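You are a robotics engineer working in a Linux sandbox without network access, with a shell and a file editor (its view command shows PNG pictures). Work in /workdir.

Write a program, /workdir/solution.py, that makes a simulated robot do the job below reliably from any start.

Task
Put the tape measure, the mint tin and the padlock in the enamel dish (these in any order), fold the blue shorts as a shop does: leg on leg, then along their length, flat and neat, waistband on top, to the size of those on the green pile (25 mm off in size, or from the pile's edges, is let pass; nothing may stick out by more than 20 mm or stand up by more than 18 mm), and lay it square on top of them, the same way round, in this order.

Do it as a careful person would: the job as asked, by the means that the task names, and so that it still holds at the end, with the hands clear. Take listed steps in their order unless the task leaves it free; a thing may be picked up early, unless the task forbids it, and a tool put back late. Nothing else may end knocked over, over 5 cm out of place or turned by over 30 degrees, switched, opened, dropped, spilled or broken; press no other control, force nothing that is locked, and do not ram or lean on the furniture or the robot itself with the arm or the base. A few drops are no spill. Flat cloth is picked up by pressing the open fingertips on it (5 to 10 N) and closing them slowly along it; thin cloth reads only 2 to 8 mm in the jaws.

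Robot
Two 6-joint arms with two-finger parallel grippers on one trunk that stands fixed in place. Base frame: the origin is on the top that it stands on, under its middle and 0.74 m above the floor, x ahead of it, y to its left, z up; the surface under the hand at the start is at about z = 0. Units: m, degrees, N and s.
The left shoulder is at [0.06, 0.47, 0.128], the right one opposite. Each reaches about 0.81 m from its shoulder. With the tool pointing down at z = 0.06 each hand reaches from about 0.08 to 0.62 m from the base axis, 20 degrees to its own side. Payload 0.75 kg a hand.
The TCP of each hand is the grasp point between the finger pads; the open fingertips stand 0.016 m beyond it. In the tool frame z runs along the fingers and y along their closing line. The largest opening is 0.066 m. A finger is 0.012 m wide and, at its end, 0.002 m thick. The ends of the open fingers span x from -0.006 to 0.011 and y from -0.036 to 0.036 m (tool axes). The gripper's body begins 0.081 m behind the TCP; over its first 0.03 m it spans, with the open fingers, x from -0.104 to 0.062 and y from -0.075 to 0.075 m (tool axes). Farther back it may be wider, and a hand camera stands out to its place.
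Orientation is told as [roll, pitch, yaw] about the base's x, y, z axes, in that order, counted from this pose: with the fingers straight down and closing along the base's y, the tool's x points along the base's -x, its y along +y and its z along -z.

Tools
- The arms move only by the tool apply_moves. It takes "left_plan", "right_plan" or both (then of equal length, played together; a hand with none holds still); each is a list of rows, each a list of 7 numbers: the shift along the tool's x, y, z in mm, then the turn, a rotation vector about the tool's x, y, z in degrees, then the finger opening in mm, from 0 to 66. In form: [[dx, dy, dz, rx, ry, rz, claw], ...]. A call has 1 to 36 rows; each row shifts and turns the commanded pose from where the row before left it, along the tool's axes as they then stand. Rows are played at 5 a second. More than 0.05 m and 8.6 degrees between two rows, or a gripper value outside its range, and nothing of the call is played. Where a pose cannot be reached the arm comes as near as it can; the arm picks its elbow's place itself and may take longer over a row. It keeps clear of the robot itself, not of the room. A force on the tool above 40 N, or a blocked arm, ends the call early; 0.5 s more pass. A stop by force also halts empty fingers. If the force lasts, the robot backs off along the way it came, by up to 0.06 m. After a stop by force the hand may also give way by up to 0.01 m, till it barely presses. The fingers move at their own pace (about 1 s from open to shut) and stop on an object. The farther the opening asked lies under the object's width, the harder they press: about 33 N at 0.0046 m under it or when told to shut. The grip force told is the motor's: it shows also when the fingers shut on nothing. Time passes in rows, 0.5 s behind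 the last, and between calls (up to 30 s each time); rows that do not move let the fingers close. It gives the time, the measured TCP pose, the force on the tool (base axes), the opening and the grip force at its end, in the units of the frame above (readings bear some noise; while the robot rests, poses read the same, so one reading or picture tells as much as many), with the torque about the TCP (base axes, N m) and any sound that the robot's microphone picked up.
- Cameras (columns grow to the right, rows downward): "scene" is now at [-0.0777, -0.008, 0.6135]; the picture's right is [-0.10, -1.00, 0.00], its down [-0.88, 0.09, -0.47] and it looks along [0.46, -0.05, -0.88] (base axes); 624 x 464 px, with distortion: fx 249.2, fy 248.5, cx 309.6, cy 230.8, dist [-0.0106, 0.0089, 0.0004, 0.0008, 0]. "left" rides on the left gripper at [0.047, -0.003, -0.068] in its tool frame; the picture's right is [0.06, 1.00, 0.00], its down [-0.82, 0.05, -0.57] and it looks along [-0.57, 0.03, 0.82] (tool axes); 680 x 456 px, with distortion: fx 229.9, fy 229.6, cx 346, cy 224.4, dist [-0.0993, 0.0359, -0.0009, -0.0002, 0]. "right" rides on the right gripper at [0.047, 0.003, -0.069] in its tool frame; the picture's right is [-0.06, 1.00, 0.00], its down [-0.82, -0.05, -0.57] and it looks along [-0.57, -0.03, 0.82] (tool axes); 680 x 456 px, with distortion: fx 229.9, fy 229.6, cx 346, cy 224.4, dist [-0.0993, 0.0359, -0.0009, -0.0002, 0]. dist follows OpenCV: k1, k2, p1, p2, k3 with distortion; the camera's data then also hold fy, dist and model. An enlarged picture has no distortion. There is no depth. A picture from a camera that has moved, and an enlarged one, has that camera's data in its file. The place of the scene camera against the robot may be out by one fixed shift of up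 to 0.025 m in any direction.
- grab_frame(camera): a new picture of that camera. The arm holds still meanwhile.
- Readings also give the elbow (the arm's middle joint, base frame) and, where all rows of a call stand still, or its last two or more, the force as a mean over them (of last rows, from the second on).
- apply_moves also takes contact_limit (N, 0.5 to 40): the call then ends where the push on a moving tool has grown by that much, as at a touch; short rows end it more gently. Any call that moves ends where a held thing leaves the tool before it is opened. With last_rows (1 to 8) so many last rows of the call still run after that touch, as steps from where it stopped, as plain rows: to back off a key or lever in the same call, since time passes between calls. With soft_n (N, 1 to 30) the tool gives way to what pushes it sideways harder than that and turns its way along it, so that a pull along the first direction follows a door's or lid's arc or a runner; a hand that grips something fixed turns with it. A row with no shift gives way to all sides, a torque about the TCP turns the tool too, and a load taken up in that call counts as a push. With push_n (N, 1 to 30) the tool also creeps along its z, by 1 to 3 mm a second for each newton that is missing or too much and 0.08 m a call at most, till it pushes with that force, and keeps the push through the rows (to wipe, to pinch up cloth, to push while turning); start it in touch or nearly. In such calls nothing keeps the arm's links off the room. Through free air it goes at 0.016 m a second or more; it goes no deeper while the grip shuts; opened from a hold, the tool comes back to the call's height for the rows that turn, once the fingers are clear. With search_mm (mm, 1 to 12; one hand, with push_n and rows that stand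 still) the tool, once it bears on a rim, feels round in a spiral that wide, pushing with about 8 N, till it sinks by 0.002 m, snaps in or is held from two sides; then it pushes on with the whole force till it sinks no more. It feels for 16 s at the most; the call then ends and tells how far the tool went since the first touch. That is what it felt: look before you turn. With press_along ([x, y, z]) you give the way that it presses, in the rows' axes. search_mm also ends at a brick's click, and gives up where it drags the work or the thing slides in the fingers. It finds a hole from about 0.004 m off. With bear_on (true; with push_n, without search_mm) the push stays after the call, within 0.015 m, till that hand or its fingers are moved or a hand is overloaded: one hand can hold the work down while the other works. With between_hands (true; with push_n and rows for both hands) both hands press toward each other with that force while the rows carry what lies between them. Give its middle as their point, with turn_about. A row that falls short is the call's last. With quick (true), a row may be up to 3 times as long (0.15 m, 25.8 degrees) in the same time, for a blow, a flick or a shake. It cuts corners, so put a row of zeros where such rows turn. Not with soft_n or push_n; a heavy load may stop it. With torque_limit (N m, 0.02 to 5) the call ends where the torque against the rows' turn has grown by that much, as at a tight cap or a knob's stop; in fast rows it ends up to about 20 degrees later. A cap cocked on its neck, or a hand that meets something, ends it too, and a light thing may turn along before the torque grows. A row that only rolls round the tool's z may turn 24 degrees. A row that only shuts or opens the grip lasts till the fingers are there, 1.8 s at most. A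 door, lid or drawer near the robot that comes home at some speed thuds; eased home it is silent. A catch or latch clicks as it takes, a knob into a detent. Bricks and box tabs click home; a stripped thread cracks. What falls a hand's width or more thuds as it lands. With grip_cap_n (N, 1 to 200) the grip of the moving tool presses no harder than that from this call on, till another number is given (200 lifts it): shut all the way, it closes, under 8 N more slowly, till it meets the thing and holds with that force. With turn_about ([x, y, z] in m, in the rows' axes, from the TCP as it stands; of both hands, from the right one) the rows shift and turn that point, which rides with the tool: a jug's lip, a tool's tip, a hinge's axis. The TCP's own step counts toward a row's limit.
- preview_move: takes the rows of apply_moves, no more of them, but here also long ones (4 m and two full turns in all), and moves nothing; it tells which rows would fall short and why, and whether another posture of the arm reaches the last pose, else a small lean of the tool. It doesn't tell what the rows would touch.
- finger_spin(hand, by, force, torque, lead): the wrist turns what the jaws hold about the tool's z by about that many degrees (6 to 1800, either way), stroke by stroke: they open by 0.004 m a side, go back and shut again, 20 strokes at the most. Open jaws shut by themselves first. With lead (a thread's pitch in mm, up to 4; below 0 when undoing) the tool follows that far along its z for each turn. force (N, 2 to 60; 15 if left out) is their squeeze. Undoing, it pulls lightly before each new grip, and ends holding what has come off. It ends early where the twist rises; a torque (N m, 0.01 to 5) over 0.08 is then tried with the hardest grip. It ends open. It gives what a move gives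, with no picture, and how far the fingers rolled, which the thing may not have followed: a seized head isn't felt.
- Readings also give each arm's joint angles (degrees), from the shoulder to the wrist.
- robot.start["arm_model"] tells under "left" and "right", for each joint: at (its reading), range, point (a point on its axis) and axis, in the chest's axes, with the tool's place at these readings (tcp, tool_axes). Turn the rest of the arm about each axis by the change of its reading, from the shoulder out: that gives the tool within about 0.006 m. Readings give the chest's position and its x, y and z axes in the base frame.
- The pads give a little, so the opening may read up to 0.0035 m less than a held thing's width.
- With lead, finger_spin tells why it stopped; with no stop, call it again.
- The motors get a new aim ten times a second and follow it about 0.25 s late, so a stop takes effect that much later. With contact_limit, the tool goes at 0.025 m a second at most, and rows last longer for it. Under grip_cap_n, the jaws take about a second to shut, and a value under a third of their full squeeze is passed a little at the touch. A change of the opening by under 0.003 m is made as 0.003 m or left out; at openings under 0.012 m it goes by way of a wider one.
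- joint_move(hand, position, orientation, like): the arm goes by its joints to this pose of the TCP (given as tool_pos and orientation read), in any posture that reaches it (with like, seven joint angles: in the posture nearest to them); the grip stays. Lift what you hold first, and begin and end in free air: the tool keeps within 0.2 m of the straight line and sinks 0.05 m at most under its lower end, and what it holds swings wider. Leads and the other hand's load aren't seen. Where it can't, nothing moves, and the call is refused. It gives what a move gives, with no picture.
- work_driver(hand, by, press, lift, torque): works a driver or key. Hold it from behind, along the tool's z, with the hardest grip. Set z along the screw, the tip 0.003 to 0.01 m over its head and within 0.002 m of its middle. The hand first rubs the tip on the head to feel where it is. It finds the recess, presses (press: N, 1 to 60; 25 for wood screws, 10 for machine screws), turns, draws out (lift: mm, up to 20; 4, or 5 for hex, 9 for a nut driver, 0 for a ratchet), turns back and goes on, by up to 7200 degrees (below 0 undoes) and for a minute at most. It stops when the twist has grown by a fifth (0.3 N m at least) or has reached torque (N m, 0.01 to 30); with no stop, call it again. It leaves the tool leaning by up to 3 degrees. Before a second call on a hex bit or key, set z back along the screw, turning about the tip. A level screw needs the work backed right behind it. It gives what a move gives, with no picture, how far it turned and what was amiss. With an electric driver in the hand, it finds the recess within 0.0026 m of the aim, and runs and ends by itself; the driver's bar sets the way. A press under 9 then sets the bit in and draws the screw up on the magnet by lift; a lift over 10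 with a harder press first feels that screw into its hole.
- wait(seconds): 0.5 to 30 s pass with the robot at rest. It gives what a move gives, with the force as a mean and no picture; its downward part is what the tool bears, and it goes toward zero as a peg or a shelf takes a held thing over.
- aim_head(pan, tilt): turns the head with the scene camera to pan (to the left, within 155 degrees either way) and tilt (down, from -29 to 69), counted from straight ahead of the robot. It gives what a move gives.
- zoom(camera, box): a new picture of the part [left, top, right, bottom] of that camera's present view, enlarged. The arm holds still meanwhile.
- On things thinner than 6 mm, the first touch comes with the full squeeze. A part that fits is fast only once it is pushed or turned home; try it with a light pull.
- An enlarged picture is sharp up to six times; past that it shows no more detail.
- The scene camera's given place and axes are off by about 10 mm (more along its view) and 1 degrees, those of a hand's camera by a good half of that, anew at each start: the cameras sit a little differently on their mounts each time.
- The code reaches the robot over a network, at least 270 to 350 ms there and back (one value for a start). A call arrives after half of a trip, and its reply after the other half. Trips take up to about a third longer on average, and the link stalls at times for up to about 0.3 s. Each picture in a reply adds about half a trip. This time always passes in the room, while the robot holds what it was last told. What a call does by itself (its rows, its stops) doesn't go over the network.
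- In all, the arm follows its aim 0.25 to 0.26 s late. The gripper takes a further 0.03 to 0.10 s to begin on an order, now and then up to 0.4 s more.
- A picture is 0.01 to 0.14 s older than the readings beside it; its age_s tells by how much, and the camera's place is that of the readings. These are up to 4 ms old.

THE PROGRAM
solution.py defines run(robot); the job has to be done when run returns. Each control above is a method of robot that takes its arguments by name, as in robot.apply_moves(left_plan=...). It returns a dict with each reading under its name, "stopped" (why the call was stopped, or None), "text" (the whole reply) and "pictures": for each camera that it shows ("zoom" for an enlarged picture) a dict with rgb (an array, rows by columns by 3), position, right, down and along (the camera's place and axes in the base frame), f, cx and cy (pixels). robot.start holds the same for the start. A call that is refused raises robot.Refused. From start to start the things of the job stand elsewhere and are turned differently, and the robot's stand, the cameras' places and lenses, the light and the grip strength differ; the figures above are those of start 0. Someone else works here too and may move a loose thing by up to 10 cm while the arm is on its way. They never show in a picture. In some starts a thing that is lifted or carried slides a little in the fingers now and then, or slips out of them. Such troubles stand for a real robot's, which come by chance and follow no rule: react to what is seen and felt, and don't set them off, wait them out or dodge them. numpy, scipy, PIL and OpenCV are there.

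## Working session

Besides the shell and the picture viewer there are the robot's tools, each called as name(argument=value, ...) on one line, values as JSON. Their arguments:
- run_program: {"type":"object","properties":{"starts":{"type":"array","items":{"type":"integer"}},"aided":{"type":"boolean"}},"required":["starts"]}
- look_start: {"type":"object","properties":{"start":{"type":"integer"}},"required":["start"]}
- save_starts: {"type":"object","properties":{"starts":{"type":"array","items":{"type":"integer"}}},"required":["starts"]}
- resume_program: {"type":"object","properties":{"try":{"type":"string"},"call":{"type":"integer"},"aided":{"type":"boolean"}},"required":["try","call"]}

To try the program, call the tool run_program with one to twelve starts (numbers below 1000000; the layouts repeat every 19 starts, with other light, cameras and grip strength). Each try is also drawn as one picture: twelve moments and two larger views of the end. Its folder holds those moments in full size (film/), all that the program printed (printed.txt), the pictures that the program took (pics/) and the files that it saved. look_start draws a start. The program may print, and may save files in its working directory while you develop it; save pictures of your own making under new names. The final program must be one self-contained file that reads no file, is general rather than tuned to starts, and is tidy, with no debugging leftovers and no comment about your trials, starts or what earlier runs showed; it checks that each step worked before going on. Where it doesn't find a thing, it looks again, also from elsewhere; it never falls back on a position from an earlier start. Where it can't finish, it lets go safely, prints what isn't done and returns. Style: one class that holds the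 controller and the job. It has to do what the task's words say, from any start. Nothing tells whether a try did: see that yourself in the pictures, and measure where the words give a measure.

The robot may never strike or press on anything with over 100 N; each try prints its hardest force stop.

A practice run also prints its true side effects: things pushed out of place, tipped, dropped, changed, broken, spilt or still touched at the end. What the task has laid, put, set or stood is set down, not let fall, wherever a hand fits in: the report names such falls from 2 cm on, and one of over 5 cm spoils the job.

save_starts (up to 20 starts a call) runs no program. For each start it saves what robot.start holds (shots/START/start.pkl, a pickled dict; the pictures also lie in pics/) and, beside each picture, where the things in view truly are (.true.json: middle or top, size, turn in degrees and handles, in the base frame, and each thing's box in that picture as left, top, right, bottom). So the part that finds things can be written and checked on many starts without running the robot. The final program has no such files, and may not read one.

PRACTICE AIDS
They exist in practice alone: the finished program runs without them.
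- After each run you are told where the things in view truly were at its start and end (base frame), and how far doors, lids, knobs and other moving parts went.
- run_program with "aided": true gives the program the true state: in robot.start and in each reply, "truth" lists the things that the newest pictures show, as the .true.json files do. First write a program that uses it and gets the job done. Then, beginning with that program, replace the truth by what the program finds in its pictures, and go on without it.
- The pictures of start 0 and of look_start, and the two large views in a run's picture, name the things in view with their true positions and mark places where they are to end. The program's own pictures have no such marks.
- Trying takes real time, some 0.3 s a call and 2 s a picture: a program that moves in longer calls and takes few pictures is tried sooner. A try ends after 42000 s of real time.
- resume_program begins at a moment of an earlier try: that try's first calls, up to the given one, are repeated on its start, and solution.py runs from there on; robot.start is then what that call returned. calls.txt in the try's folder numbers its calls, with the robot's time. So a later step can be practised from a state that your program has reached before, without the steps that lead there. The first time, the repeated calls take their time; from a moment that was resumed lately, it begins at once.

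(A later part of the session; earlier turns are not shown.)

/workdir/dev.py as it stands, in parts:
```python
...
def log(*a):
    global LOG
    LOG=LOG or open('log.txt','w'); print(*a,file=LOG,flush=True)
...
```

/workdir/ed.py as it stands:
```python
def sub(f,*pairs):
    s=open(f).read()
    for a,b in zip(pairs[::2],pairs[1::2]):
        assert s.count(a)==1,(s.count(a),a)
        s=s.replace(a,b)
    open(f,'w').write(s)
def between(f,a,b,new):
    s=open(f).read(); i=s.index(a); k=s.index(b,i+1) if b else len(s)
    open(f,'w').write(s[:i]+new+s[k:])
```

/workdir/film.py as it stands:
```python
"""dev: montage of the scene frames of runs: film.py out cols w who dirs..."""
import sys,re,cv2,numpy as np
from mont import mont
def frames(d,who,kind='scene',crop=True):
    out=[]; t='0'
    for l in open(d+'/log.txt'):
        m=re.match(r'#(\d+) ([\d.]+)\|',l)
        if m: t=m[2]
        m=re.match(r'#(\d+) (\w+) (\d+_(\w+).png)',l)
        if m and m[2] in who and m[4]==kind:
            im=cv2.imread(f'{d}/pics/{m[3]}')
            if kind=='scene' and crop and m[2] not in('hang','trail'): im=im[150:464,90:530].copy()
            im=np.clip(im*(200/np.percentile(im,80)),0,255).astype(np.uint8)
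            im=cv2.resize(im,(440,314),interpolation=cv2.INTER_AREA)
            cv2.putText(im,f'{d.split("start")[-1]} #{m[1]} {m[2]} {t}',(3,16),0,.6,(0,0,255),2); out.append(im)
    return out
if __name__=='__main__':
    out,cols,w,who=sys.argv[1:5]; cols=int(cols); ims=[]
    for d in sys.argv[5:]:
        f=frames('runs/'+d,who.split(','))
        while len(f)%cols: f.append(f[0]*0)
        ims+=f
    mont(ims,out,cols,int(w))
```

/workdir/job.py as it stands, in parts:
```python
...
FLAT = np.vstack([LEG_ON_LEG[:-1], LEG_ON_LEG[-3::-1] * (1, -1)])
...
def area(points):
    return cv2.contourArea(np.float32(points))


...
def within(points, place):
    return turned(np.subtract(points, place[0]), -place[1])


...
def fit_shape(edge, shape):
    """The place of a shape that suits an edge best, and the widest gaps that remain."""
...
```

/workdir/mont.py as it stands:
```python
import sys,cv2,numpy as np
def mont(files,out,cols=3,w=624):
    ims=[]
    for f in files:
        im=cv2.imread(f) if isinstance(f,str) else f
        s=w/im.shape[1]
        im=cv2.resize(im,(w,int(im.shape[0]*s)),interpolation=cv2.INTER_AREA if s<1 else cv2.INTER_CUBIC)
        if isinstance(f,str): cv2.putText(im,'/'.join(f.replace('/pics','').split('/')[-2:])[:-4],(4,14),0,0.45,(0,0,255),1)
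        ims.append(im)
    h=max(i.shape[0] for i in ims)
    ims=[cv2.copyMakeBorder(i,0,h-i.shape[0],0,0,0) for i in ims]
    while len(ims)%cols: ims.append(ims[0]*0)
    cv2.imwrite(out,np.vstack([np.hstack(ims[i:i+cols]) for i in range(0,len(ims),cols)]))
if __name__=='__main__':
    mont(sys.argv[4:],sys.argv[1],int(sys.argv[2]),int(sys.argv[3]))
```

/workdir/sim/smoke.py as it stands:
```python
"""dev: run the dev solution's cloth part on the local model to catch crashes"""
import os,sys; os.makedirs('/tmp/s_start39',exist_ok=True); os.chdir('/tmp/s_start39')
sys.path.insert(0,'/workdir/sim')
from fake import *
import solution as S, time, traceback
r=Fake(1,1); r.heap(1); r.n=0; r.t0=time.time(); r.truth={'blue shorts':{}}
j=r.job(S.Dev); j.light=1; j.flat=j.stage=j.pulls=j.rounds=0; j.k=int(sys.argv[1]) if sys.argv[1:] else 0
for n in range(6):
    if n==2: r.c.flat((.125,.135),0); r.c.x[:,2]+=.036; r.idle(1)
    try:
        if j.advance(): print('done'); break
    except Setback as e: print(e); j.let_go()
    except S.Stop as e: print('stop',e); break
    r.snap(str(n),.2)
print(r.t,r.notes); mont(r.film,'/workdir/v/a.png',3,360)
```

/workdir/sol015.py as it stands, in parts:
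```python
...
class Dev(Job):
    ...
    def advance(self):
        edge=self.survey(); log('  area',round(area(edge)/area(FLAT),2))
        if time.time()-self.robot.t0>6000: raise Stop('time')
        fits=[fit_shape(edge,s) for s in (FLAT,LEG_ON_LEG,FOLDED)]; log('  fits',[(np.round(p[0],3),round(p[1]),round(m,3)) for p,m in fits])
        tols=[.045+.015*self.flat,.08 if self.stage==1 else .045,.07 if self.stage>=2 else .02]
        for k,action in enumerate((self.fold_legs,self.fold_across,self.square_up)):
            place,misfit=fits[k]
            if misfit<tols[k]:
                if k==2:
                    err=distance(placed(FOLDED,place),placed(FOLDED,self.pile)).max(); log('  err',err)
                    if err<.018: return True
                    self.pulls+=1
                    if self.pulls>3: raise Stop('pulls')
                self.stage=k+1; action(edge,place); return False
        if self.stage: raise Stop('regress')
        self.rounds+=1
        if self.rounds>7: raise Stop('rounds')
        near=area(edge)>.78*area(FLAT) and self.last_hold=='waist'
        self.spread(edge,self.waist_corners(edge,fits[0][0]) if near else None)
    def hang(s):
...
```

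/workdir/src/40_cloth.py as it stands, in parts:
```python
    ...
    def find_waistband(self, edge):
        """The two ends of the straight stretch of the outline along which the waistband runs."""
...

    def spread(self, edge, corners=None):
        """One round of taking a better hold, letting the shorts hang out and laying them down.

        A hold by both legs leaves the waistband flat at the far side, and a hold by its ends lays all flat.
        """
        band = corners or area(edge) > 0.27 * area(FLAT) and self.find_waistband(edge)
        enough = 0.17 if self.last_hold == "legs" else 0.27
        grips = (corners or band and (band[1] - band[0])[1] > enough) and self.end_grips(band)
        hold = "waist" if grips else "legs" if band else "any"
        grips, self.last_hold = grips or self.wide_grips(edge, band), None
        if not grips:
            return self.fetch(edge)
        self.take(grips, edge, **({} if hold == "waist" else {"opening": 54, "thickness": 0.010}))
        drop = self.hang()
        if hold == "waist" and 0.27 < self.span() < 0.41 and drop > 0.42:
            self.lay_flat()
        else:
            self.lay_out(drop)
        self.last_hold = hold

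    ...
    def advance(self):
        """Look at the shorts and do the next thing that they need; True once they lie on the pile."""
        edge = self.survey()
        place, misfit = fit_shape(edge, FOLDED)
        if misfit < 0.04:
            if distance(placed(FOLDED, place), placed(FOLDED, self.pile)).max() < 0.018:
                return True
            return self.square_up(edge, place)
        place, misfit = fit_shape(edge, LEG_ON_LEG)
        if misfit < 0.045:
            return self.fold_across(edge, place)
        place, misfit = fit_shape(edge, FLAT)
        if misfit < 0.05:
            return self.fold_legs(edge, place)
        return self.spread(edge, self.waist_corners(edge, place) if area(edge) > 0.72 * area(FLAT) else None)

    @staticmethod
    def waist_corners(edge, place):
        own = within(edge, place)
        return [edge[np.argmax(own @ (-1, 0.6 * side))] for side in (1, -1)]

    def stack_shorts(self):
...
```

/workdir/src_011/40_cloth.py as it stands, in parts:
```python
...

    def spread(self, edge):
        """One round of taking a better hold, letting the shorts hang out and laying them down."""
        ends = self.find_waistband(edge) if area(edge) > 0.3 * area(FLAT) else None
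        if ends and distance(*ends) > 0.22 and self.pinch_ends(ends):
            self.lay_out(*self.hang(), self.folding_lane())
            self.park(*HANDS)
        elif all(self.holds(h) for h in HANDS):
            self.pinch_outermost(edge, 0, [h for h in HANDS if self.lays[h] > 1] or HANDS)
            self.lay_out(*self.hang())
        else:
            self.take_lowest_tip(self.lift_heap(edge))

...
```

View /workdir/v/b.png

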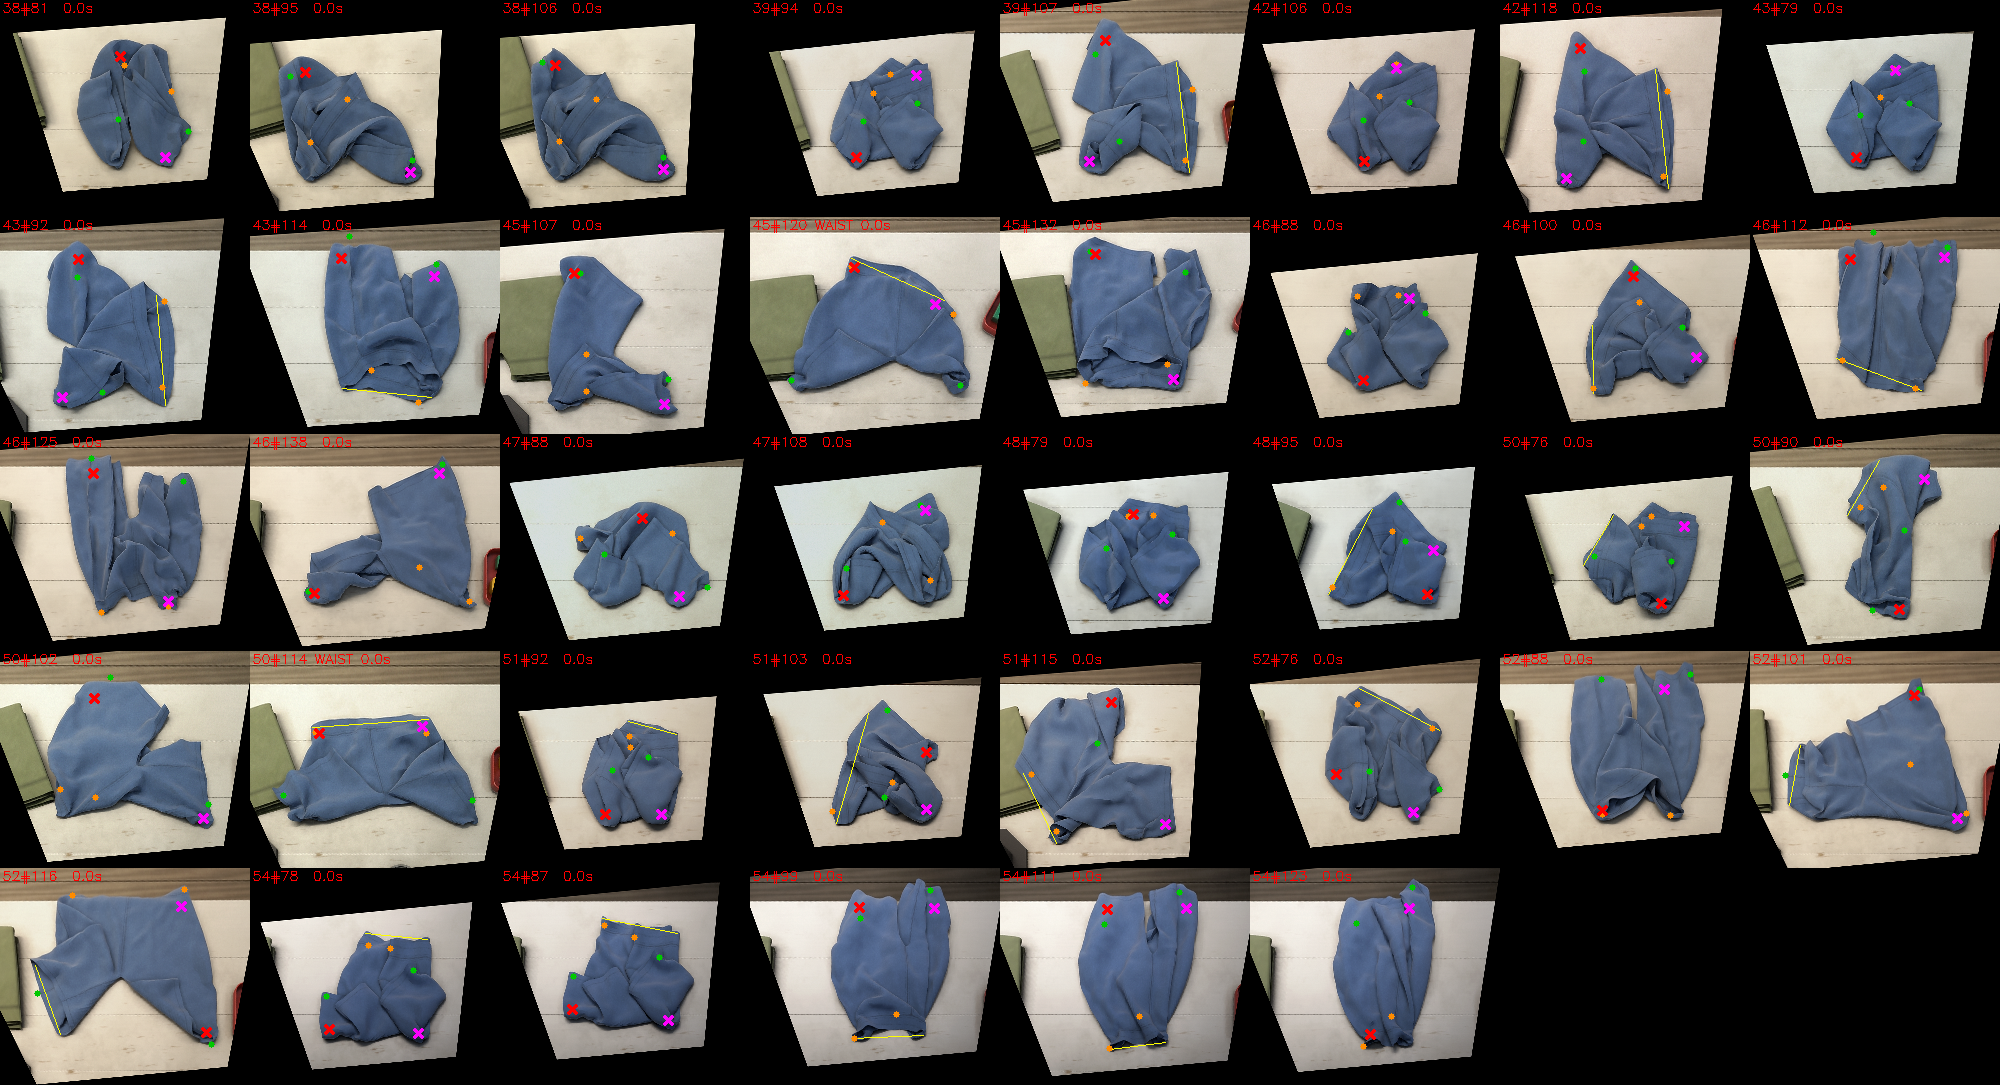

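```bash
cd /workdir; export OMP_NUM_THREADS=1 OPENBLAS_NUM_THREADS=1
python3 - <<'EOF'
from ed import *
f='src/40_cloth.py'
sub(f,'def spread(self, edge, corners=None):','def spread(self, edge):',
'''        band = corners or area(edge) > 0.27 * area(FLAT) and self.find_waistband(edge)
''','''        nearly_flat = area(edge) > 0.78 * area(FLAT) and fit_shape(edge, FLAT)[1] < 0.11
        if nearly_flat or self.last_hold == "waist":
            band = [edge[np.argmax(edge @ (-1, 0.6 * side))] for side in (1, -1)]
        else:
            band = area(edge) > 0.27 * area(FLAT) and self.find_waistband(edge)
''','(corners or band and','(nearly_flat or band and',
'''        return self.spread(edge, self.waist_corners(edge, place) if area(edge) > 0.72 * area(FLAT) else None)

    @staticmethod
    def waist_corners(edge, place):
        own = within(edge, place)
        return [edge[np.argmax(own @ (-1, 0.6 * side))] for side in (1, -1)]
''','''        return self.spread(edge)
''')
sub('sol015.py',"        near=area(edge)>.78*area(FLAT) and self.last_hold=='waist'\n","","self.spread(edge,self.waist_corners(edge,fits[0][0]) if near else None)","self.spread(edge); log('  hold',self.last_hold)")
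EOF
sh build.sh; cp sol015.py solution.py; timeout 400 python3 sim/smoke.py; grep -E "area|hold|span" /tmp/s_start39/log.txt | tr '\n' ' '
```

```text
134.6000000000003 []
  area 0.23   span 0.179   hold any   area 0.3   span 0.422   hold any   area 0.94   area 0.47   area 0.34   area 0.37 
```

run_program(starts=[57,58,59,61,62,64,66,67,68,69,71,75], aided=true)

```text
start 57: the program ran to its end; ended at 306 s after 154 calls; force stops 0; side effects: none; picture: runs/015_start57/film.png
truly, at the start (base frame, m): tape measure middle [0.599, -0.27, 0.01], turned 73.0 degrees; pocket dish top [0.31, -0.36, 0.004], turned 90.0 degrees; mint tin middle [0.535, -0.19, 0.009], turned -136.0 degrees; padlock middle [0.454, -0.405, 0.008], turned -123.0 degrees; blue shorts middle [0.348, 0.095, 0.029], its own corners (two of the hem, then the upper outer ends) [[0.425, 0.04, 0.008], [0.425, 0.157, 0.001], [0.272, 0.11, 0.002], [0.384, 0.003, 0.005]], the middle of its top edge [0.278, 0.004, 0.002], 20% lying open; enamel dish middle [0.31, -0.36, 0.013], turned 90.0 degrees
truly, at the end (base frame, m): tape measure middle [0.279, -0.338, 0.014], turned -179.0 degrees; pocket dish top [0.31, -0.36, 0.004], turned 90.0 degrees; mint tin middle [0.353, -0.362, 0.013], turned -89.0 degrees; padlock middle [0.282, -0.386, 0.012], turned 92.0 degrees; blue shorts middle [0.326, 0.127, 0.007], its own corners (two of the hem, then the upper outer ends) [[0.576, -0.128, 0.015], [0.562, 0.36, 0.006], [0.106, 0.283, 0.012], [0.108, -0.076, 0.011]], the middle of its top edge [0.096, 0.105, 0.007], 84% lying open; enamel dish middle [0.31, -0.36, 0.013], turned 90.0 degrees; folded green shorts middle [0.416, 0.495, 0.024], turned 107.0 degrees;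 folded green shorts middle [0.422, 0.498, 0.008], turned 105.0 degrees
STOP time

start 58: the program ran to its end; ended at 306 s after 157 calls; force stops 1, the hardest at 48 N; side effects: none; picture: runs/015_start58/film.png
truly, at the start (base frame, m): tape measure middle [0.492, -0.327, 0.01], turned -167.0 degrees; pocket dish top [0.327, -0.295, 0.004], turned -171.0 degrees; mint tin middle [0.533, -0.205, 0.009], turned 61.0 degrees; padlock middle [0.35, -0.138, 0.008], turned -84.0 degrees; blue shorts middle [0.358, 0.049, 0.029], its own corners (two of the hem, then the upper outer ends) [[0.432, -0.01, 0.008], [0.439, 0.107, 0.001], [0.283, 0.068, 0.002], [0.389, -0.045, 0.005]], the middle of its top edge [0.283, -0.038, 0.002], 20% lying open; folded green shorts middle [0.35, 0.453, 0.024], turned 108.0 degrees; folded green shorts middle [0.357, 0.455, 0.008], turned 105.0 degrees; enamel dish middle [0.327, -0.295, 0.013], turned -171.0 degrees
truly, at the end (base frame, m): tape measure middle [0.346, -0.261, 0.014], turned -175.0 degrees; pocket dish top [0.327, -0.296, 0.004], turned -171.0 degrees; mint tin middle [0.335, -0.337, 0.013], turned 7.0 degrees; padlock middle [0.297, -0.269, 0.012], turned 5.0 degrees; blue shorts middle [0.363, 0.414, 0.045], its own corners (two of the hem, then the upper outer ends) [[0.34, 0.415, 0.033], [0.283, 0.528, 0.034], [0.198, 0.422, 0.044], [0.208, 0.385, 0.07]], the middle of its top edge [0.25, 0.259, 0.033], 28% lying open; folded green shorts middle [0.35, 0.453, 0.024], turned 108.0 degrees; folded green shorts middle [0.357, 0.455, 0.008], turned 105.0 degrees; enamel dish middle [0.327, -0.296, 0.013], turned -171.0 degrees
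STOP time

start 59: the program ran to its end; ended at 272 s after 146 calls; force stops 0; side effects: none; picture: runs/015_start59/film.png
truly, at the start (base frame, m): tape measure middle [0.42, -0.392, 0.01], turned 71.0 degrees; pocket dish top [0.26, -0.31, 0.004], turned 90.0 degrees; mint tin middle [0.351, -0.167, 0.009], turned -123.0 degrees; padlock middle [0.514, -0.423, 0.008], turned -154.0 degrees; blue shorts middle [0.354, 0.136, 0.029], its own corners (two of the hem, then the upper outer ends) [[0.384, 0.046, 0.008], [0.453, 0.141, 0.001], [0.301, 0.192, 0.002], [0.329, 0.041, 0.005]], the middle of its top edge [0.243, 0.104, 0.002], 20% lying open; enamel dish middle [0.26, -0.31, 0.013], turned 90.0 degrees
truly, at the end (base frame, m): tape measure middle [0.246, -0.29, 0.014], turned -178.0 degrees; pocket dish top [0.268, -0.311, 0.004], turned 90.0 degrees; mint tin middle [0.312, -0.319, 0.013], turned -84.0 degrees; padlock middle [0.24, -0.342, 0.012], turned 98.0 degrees; blue shorts middle [0.364, 0.408, 0.046], its own corners (two of the hem, then the upper outer ends) [[0.321, 0.462, 0.033], [0.343, 0.538, 0.034], [0.196, 0.455, 0.049], [0.249, 0.397, 0.062]], the middle of its top edge [0.232, 0.28, 0.033], 29% lying open; folded green shorts middle [0.353, 0.465, 0.024], turned 99.0 degrees; folded green shorts middle [0.353, 0.462, 0.008], turned 99.0 degrees; enamel dish middle [0.268, -0.311, 0.013], turned 90.0 degrees
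Looking at the shorts again: an arm fell short.
STOP time

start 61: the program ran to its end; ended at 271 s after 140 calls; force stops 0; side effects: none; picture: runs/015_start61/film.png
truly, at the start (base frame, m): tape measure middle [0.58, -0.204, 0.01], turned -61.0 degrees; pocket dish top [0.31, -0.31, 0.004], turned 90.0 degrees; mint tin middle [0.331, -0.151, 0.009], turned -139.0 degrees; padlock middle [0.42, -0.421, 0.008], turned 83.0 degrees; blue shorts middle [0.412, 0.06, 0.029], its own corners (two of the hem, then the upper outer ends) [[0.494, 0.012, 0.008], [0.483, 0.129, 0.001], [0.335, 0.066, 0.002], [0.457, -0.028, 0.005]], the middle of its top edge [0.351, -0.038, 0.002], 20% lying open; enamel dish middle [0.31, -0.31, 0.013], turned 90.0 degrees
truly, at the end (base frame, m): tape measure middle [0.281, -0.289, 0.014], turned -3.0 degrees; pocket dish top [0.311, -0.31, 0.004], turned 90.0 degrees; mint tin middle [0.353, -0.311, 0.013], turned -93.0 degrees; padlock middle [0.282, -0.336, 0.012], turned 88.0 degrees; blue shorts middle [0.38, 0.509, 0.042], its own corners (two of the hem, then the upper outer ends) [[0.342, 0.36, 0.001], [0.492, 0.542, 0.034], [0.341, 0.702, 0.041], [0.349, 0.64, 0.062]], the middle of its top edge [0.261, 0.546, 0.043], 37% lying open; folded green shorts middle [0.396, 0.553, 0.024], turned 77.0 degrees; folded green shorts middle [0.399, 0.554, 0.008], turned 75.0 degrees; enamel dish middle [0.311, -0.31, 0.013], turned 90.0 degrees
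STOP time

start 62: the program ran to its end; ended at 276 s after 131 calls; force stops 0; side effects: none; picture: runs/015_start62/film.png
truly, at the start (base frame, m): tape measure middle [0.393, -0.428, 0.01], turned -7.0 degrees; pocket dish top [0.26, -0.31, 0.004], turned 90.0 degrees; mint tin middle [0.418, -0.257, 0.009], turned 69.0 degrees; padlock middle [0.484, -0.143, 0.008], turned 164.0 degrees; blue shorts middle [0.337, 0.089, 0.029], its own corners (two of the hem, then the upper outer ends) [[0.417, 0.039, 0.008], [0.41, 0.156, 0.001], [0.26, 0.098, 0.002], [0.379, -0.001, 0.005]], the middle of its top edge [0.273, -0.007, 0.002], 20% lying open; folded green shorts middle [0.335, 0.604, 0.024], turned 98.0 degrees; folded green shorts middle [0.34, 0.613, 0.008], turned 95.0 degrees; enamel dish middle [0.26, -0.31, 0.013], turned 90.0 degrees
truly, at the end (base frame, m): tape measure middle [0.229, -0.283, 0.014], turned 90.0 degrees; pocket dish top [0.26, -0.31, 0.004], turned 90.0 degrees; mint tin middle [0.302, -0.308, 0.013], turned 87.0 degrees; padlock middle [0.232, -0.334, 0.012], turned 87.0 degrees; blue shorts middle [0.365, 0.468, 0.036], its own corners (two of the hem, then the upper outer ends) [[0.45, 0.469, 0.075], [0.404, 0.303, 0.002], [0.202, 0.353, 0.001], [0.27, 0.516, 0.04]], the middle of its top edge [0.301, 0.465, 0.033], 33% lying open; folded green shorts middle [0.335, 0.605, 0.024], turned 98.0 degrees; folded green shorts middle [0.34, 0.613, 0.008], turned 95.0 degrees; enamel dish middle [0.26, -0.31, 0.013], turned 90.0 degrees
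STOP regress

start 64: the program ran to its end; ended at 280 s after 135 calls; force stops 0; side effects: none; picture: runs/015_start64/film.png
truly, at the start (base frame, m): tape measure middle [0.567, -0.36, 0.01], turned -29.0 degrees; pocket dish top [0.38, -0.334, 0.004], turned -29.0 degrees; mint tin middle [0.529, -0.228, 0.009], turned 160.0 degrees; padlock middle [0.607, -0.278, 0.008], turned -13.0 degrees; blue shorts middle [0.337, 0.067, 0.029], its own corners (two of the hem, then the upper outer ends) [[0.395, -0.009, 0.008], [0.429, 0.102, 0.001], [0.269, 0.102, 0.002], [0.344, -0.032, 0.005]], the middle of its top edge [0.243, 0.0, 0.002], 20% lying open; enamel dish middle [0.38, -0.334, 0.013], turned -29.0 degrees; folded green shorts middle [0.347, 0.385, 0.024], turned 97.0 degrees; folded green shorts middle [0.352, 0.394, 0.008], turned 94.0 degrees
truly, at the end (base frame, m): tape measure middle [0.354, -0.348, 0.014], turned -28.0 degrees; pocket dish top [0.384, -0.334, 0.004], turned -29.0 degrees; mint tin middle [0.407, -0.3, 0.013], turned 152.0 degrees; padlock middle [0.395, -0.371, 0.012], turned 149.0 degrees; blue shorts middle [0.415, 0.256, 0.022], its own corners (two of the hem, then the upper outer ends) [[0.592, 0.385, 0.018], [0.566, 0.49, 0.002], [0.18, 0.272, 0.028], [0.284, 0.152, 0.044]], the middle of its top edge [0.229, 0.105, 0.002], 47% lying open; enamel dish middle [0.384, -0.334, 0.013], turned -29.0 degrees; folded green shorts middle [0.354, 0.398, 0.024], turned 124.0 degrees; clay flower pot middle [-0.11, 0.62, 0.05], turned 90.0 degrees; folded green shorts middle [0.376, 0.378, 0.008], turned 124.0 degrees
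Looking at the shorts again: the way to the cloth was blocked.
STOP time

start 66: the program ran to its end; ended at 304 s after 152 calls; force stops 0; side effects: none; picture: runs/015_start66/film.png
truly, at the start (base frame, m): tape measure middle [0.457, -0.23, 0.01], turned -102.0 degrees; pocket dish top [0.361, -0.381, 0.004], turned 11.0 degrees; mint tin middle [0.54, -0.255, 0.009], turned 156.0 degrees; padlock middle [0.446, -0.079, 0.008], turned 19.0 degrees; blue shorts middle [0.312, 0.116, 0.029], its own corners (two of the hem, then the upper outer ends) [[0.37, 0.04, 0.008], [0.404, 0.152, 0.001], [0.244, 0.151, 0.002], [0.32, 0.017, 0.005]], the middle of its top edge [0.219, 0.048, 0.002], 20% lying open; enamel dish middle [0.361, -0.381, 0.013], turned 11.0 degrees
truly, at the end (base frame, m): tape measure middle [0.384, -0.346, 0.014], turned -81.0 degrees; pocket dish top [0.361, -0.381, 0.004], turned 11.0 degrees; mint tin middle [0.371, -0.423, 0.013], turned -169.0 degrees; padlock middle [0.331, -0.356, 0.012], turned 11.0 degrees; blue shorts middle [0.413, 0.317, 0.019], its own corners (two of the hem, then the upper outer ends) [[0.443, 0.371, 0.001], [0.389, 0.437, 0.055], [0.318, 0.405, 0.021], [0.235, 0.368, 0.033]], the middle of its top edge [0.246, 0.237, 0.002], 27% lying open; folded green shorts middle [0.361, 0.594, 0.024], turned 88.0 degrees; folded green shorts middle [0.37, 0.604, 0.008], turned 85.0 degrees; enamel dish middle [0.361, -0.381, 0.013], turned 11.0 degrees
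STOP time

start 67: the program ran to its end; ended at 288 s after 143 calls; force stops 0; side effects: none; picture: runs/015_start67/film.png
truly, at the start (base frame, m): tape measure middle [0.528, -0.382, 0.01], turned 67.0 degrees; pocket dish top [0.392, -0.389, 0.004], turned 81.0 degrees; mint tin middle [0.421, -0.15, 0.009], turned -42.0 degrees; padlock middle [0.548, -0.252, 0.008], turned 18.0 degrees; blue shorts middle [0.404, 0.053, 0.029], its own corners (two of the hem, then the upper outer ends) [[0.456, -0.026, 0.008], [0.499, 0.083, 0.001], [0.339, 0.094, 0.002], [0.405, -0.046, 0.005]], the middle of its top edge [0.306, -0.007, 0.002], 20% lying open; folded green shorts middle [0.362, 0.445, 0.024], turned 70.0 degrees; folded green shorts middle [0.361, 0.442, 0.008], turned 68.0 degrees; enamel dish middle [0.392, -0.389, 0.013], turned 81.0 degrees
truly, at the end (base frame, m): tape measure middle [0.365, -0.359, 0.014], turned 171.0 degrees; pocket dish top [0.392, -0.389, 0.004], turned 81.0 degrees; mint tin middle [0.434, -0.395, 0.013], turned 83.0 degrees; padlock middle [0.362, -0.412, 0.012], turned 84.0 degrees; blue shorts middle [0.368, 0.411, 0.048], its own corners (two of the hem, then the upper outer ends) [[0.357, 0.357, 0.033], [0.388, 0.507, 0.034], [0.216, 0.506, 0.05], [0.223, 0.443, 0.063]], the middle of its top edge [0.205, 0.352, 0.036], 29% lying open; folded green shorts middle [0.353, 0.449, 0.024], turned 68.0 degrees; enamel dish middle [0.392, -0.389, 0.013], turned 81.0 degrees; folded green shorts middle [0.356, 0.444, 0.008], turned 67.0 degrees
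STOP time

start 68: the program ran to its end; ended at 299 s after 160 calls; force stops 0; side effects: none; picture: runs/015_start68/film.png
truly, at the start (base frame, m): tape measure middle [0.53, -0.176, 0.01], turned -29.0 degrees; pocket dish top [0.31, -0.36, 0.004], turned 90.0 degrees; mint tin middle [0.398, -0.163, 0.009], turned 122.0 degrees; padlock middle [0.507, -0.384, 0.008], turned 34.0 degrees; blue shorts middle [0.385, 0.028, 0.029], its own corners (two of the hem, then the upper outer ends) [[0.414, -0.062, 0.008], [0.484, 0.031, 0.001], [0.333, 0.085, 0.002], [0.359, -0.067, 0.005]], the middle of its top edge [0.274, -0.003, 0.002], 20% lying open; enamel dish middle [0.31, -0.36, 0.013], turned 90.0 degrees
truly, at the end (base frame, m): tape measure middle [0.282, -0.338, 0.014], turned 3.0 degrees; pocket dish top [0.311, -0.36, 0.004], turned 90.0 degrees; mint tin middle [0.351, -0.353, 0.013], turned 91.0 degrees; padlock middle [0.283, -0.384, 0.012], turned 93.0 degrees; blue shorts middle [0.352, 0.119, 0.005], its own corners (two of the hem, then the upper outer ends) [[0.58, -0.169, 0.013], [0.6, 0.376, 0.015], [0.14, 0.312, 0.028], [0.119, -0.041, 0.009]], the middle of its top edge [0.119, 0.154, 0.008], 89% lying open; folded green shorts middle [0.355, 0.506, 0.024], turned 93.0 degrees; folded green shorts middle [0.362, 0.518, 0.008], turned 90.0 degrees; enamel dish middle [0.311, -0.36, 0.013], turned 90.0 degrees
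STOP time

start 69: the program ran to its end; ended at 302 s after 154 calls; force stops 0; side effects: none; picture: runs/015_start69/film.png
truly, at the start (base frame, m): tape measure middle [0.527, -0.387, 0.01], turned 129.0 degrees; pocket dish top [0.334, -0.347, 0.004], turned -180.0 degrees; mint tin middle [0.544, -0.277, 0.009], turned 85.0 degrees; padlock middle [0.386, -0.177, 0.008], turned 41.0 degrees; blue shorts middle [0.279, 0.11, 0.029], its own corners (two of the hem, then the upper outer ends) [[0.351, 0.048, 0.008], [0.362, 0.165, 0.001], [0.205, 0.131, 0.002], [0.307, 0.015, 0.005]], the middle of its top edge [0.201, 0.025, 0.002], 20% lying open; folded green shorts middle [0.34, 0.474, 0.024], turned 110.0 degrees; folded green shorts middle [0.348, 0.475, 0.008], turned 107.0 degrees; enamel dish middle [0.334, -0.347, 0.013], turned -180.0 degrees
truly, at the end (base frame, m): tape measure middle [0.359, -0.314, 0.014], turned 91.0 degrees; pocket dish top [0.333, -0.347, 0.004], turned -180.0 degrees; mint tin middle [0.332, -0.389, 0.013], turned 1.0 degrees; padlock middle [0.308, -0.319, 0.012], turned 0.0 degrees; blue shorts middle [0.284, 0.026, 0.013], its own corners (two of the hem, then the upper outer ends) [[0.128, -0.243, 0.018], [0.155, 0.316, 0.031], [0.35, -0.024, 0.019], [0.439, -0.156, 0.024]], the middle of its top edge [0.27, -0.092, 0.003], 40% lying open; folded green shorts middle [0.34, 0.474, 0.024], turned 110.0 degrees; folded green shorts middle [0.348, 0.475, 0.008], turned 107.0 degrees; enamel dish middle [0.333, -0.347, 0.013], turned -180.0 degrees
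STOP time

start 71: the program ran to its end; ended at 234 s after 120 calls; force stops 0; side effects: none; picture: runs/015_start71/film.png
truly, at the start (base frame, m): tape measure middle [0.496, -0.394, 0.01], turned 89.0 degrees; pocket dish top [0.26, -0.31, 0.004], turned 90.0 degrees; mint tin middle [0.413, -0.193, 0.009], turned 94.0 degrees; padlock middle [0.419, -0.362, 0.008], turned 104.0 degrees; blue shorts middle [0.225, 0.079, 0.029], its own corners (two of the hem, then the upper outer ends) [[0.305, 0.028, 0.008], [0.298, 0.145, 0.001], [0.148, 0.088, 0.002], [0.267, -0.011, 0.005]], the middle of its top edge [0.16, -0.017, 0.002], 20% lying open; folded green shorts middle [0.36, 0.544, 0.024], turned 92.0 degrees; folded green shorts middle [0.366, 0.557, 0.008], turned 90.0 degrees; enamel dish middle [0.26, -0.31, 0.013], turned 90.0 degrees
truly, at the end (base frame, m): tape measure middle [0.239, -0.291, 0.014], turned 180.0 degrees; pocket dish top [0.263, -0.311, 0.004], turned 90.0 degrees; mint tin middle [0.305, -0.309, 0.013], turned 88.0 degrees; padlock middle [0.235, -0.339, 0.012], turned 91.0 degrees; blue shorts middle [0.358, 0.286, 0.013], its own corners (two of the hem, then the upper outer ends) [[0.523, 0.309, 0.022], [0.536, 0.426, 0.019], [0.173, 0.331, 0.012], [0.167, 0.292, 0.023]], the middle of its top edge [0.128, 0.197, 0.005], 39% lying open; folded green shorts middle [0.358, 0.546, 0.024], turned 94.0 degrees; folded green shorts middle [0.366, 0.557, 0.008], turned 90.0 degrees; enamel dish middle [0.263, -0.311, 0.013], turned 90.0 degrees
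Looking at the shorts again: the cloth slipped.
STOP regress

start 75: the program ran to its end; ended at 293 s after 152 calls; force stops 0; side effects: line shorts is still touched; picture: runs/015_start75/film.png
truly, at the start (base frame, m): tape measure middle [0.589, -0.346, 0.01], turned 68.0 degrees; pocket dish top [0.31, -0.36, 0.004], turned 90.0 degrees; mint tin middle [0.475, -0.236, 0.009], turned 104.0 degrees; padlock middle [0.589, -0.203, 0.008], turned 75.0 degrees; blue shorts middle [0.289, 0.009, 0.029], its own corners (two of the hem, then the upper outer ends) [[0.356, -0.059, 0.008], [0.376, 0.057, 0.001], [0.217, 0.036, 0.002], [0.309, -0.088, 0.005]], the middle of its top edge [0.204, -0.07, 0.002], 20% lying open; enamel dish middle [0.31, -0.36, 0.013], turned 90.0 degrees
truly, at the end (base frame, m): tape measure middle [0.284, -0.342, 0.014], turned 177.0 degrees; pocket dish top [0.314, -0.363, 0.004], turned 90.0 degrees; mint tin middle [0.355, -0.357, 0.013], turned 88.0 degrees; padlock middle [0.281, -0.387, 0.012], turned 88.0 degrees; blue shorts middle [0.348, 0.398, 0.045], its own corners (two of the hem, then the upper outer ends) [[0.449, 0.378, 0.033], [0.358, 0.479, 0.034], [0.163, 0.433, 0.009], [0.193, 0.319, 0.061]], the middle of its top edge [0.224, 0.268, 0.017], 32% lying open; folded green shorts middle [0.333, 0.464, 0.024], turned 101.0 degrees; folded green shorts middle [0.334, 0.469, 0.008], turned 99.0 degrees; enamel dish middle [0.314, -0.363, 0.013], turned 90.0 degrees; clay flower pot middle [-0.11, 0.62, 0.05], turned 90.0 degrees
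STOP time
```

```bash
cd /workdir; export OMP_NUM_THREADS=1; cat > brief.sh <<'EOF'
for d in runs/$1_*; do echo "== ${d##*start} $(grep variant $d/log.txt)"; grep -E "^  (area|span|hold|err|plain)|STOP" $d/log.txt | sed -E 's/([0-9]\.[0-9]{3})[0-9]+/\1/g; s/  +/ /g' | tr '\n' ' ' | sed 's/ area/| a/g; s/  */ /g; s/span/s/g; s/hold //g'; echo; done
EOF
sh brief.sh 015; python3 film.py v/a.png 8 250 survey 015_start{57,58,59,61,62,64}; python3 film.py v/b.png 8 250 survey 015_start{66,67,68,69,71,75}
```

```text
== 57 variant 7 0
| a 0.22 s 0.212 any | a 0.34 s 0.305 legs | a 0.4 s 0.203 waist | a 0.61 s 0.539 legs | a 0.63 s 0.339 waist | a 0.83 s 0.349 waist | a 0.84 STOP time 
== 58 variant 5 1
| a 0.22 s 0.387 any | a 0.6 s 0.455 legs | a 0.65 s 0.330 waist | a 0.9 | a 0.42 | a 0.28 err 0.225 | a 0.31 err 0.019 | a 0.3 STOP time 
== 59 variant 7 0
| a 0.22 s 0.336 any | a 0.5 s 0.327 waist | a 0.84 | a 0.43 | a 0.3 err 0.188 | a 0.3 err 0.059 | a 0.31 STOP time 
== 61 variant 7 1
| a 0.22 s 0.511 any | a 0.57 s 0.290 waist | a 0.87 | a 0.51 | a 0.39 err 0.238 | a 0.36 err 0.229 | a 0.36 err 0.224 | a 0.39 STOP time 
== 62 variant 5 0
| a 0.22 s 0.531 any | a 0.61 s 0.362 waist | a 0.96 | a 0.45 | a 0.37 err 0.454 | a 0.38 STOP regress 
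== 64 variant 7 1
| a 0.21 s 0.226 any | a 0.35 s 0.493 legs | a 0.56 s 0.326 waist | a 0.9 | a 0.9 | a 0.48 STOP time 
== 66 variant 7 0
| a 0.21 s 0.237 any | a 0.41 s 0.301 waist | a 0.71 s 0.550 legs | a 0.76 s 0.350 waist | a 0.94 | a 0.43 | a 0.28 STOP time 
== 67 variant 5 1
| a 0.22 s 0.335 any | a 0.52 s 0.338 waist | a 0.9 | a 0.44 | a 0.32 err 0.125 | a 0.32 err 0.069 | a 0.33 err 0.037 | a 0.34 STOP time 
== 68 variant 7 0
| a 0.22 s 0.218 any | a 0.41 s 0.270 legs | a 0.44 s 0.271 waist | a 0.74 s 0.549 legs | a 0.67 s 0.336 waist | a 0.89 STOP time 
== 69 variant 7 1
| a 0.21 s 0.224 any | a 0.38 s 0.320 legs | a 0.4 s 0.209 waist | a 0.64 s 0.519 legs | a 0.59 s 0.531 legs | a 0.52 s 0.546 any | a 0.4 STOP time 
== 71 variant 5 0
| a 0.2 s 0.515 any | a 0.58 s 0.339 waist | a 0.89 | a 0.42 | a 0.38 STOP regress 
== 75 variant 7 1
| a 0.21 s 0.227 any | a 0.4 s 0.527 legs | a 0.59 s 0.355 waist | a 0.91 | a 0.42 | a 0.31 err 0.245 | a 0.34 err 0.216 | a 0.37 STOP time 
```

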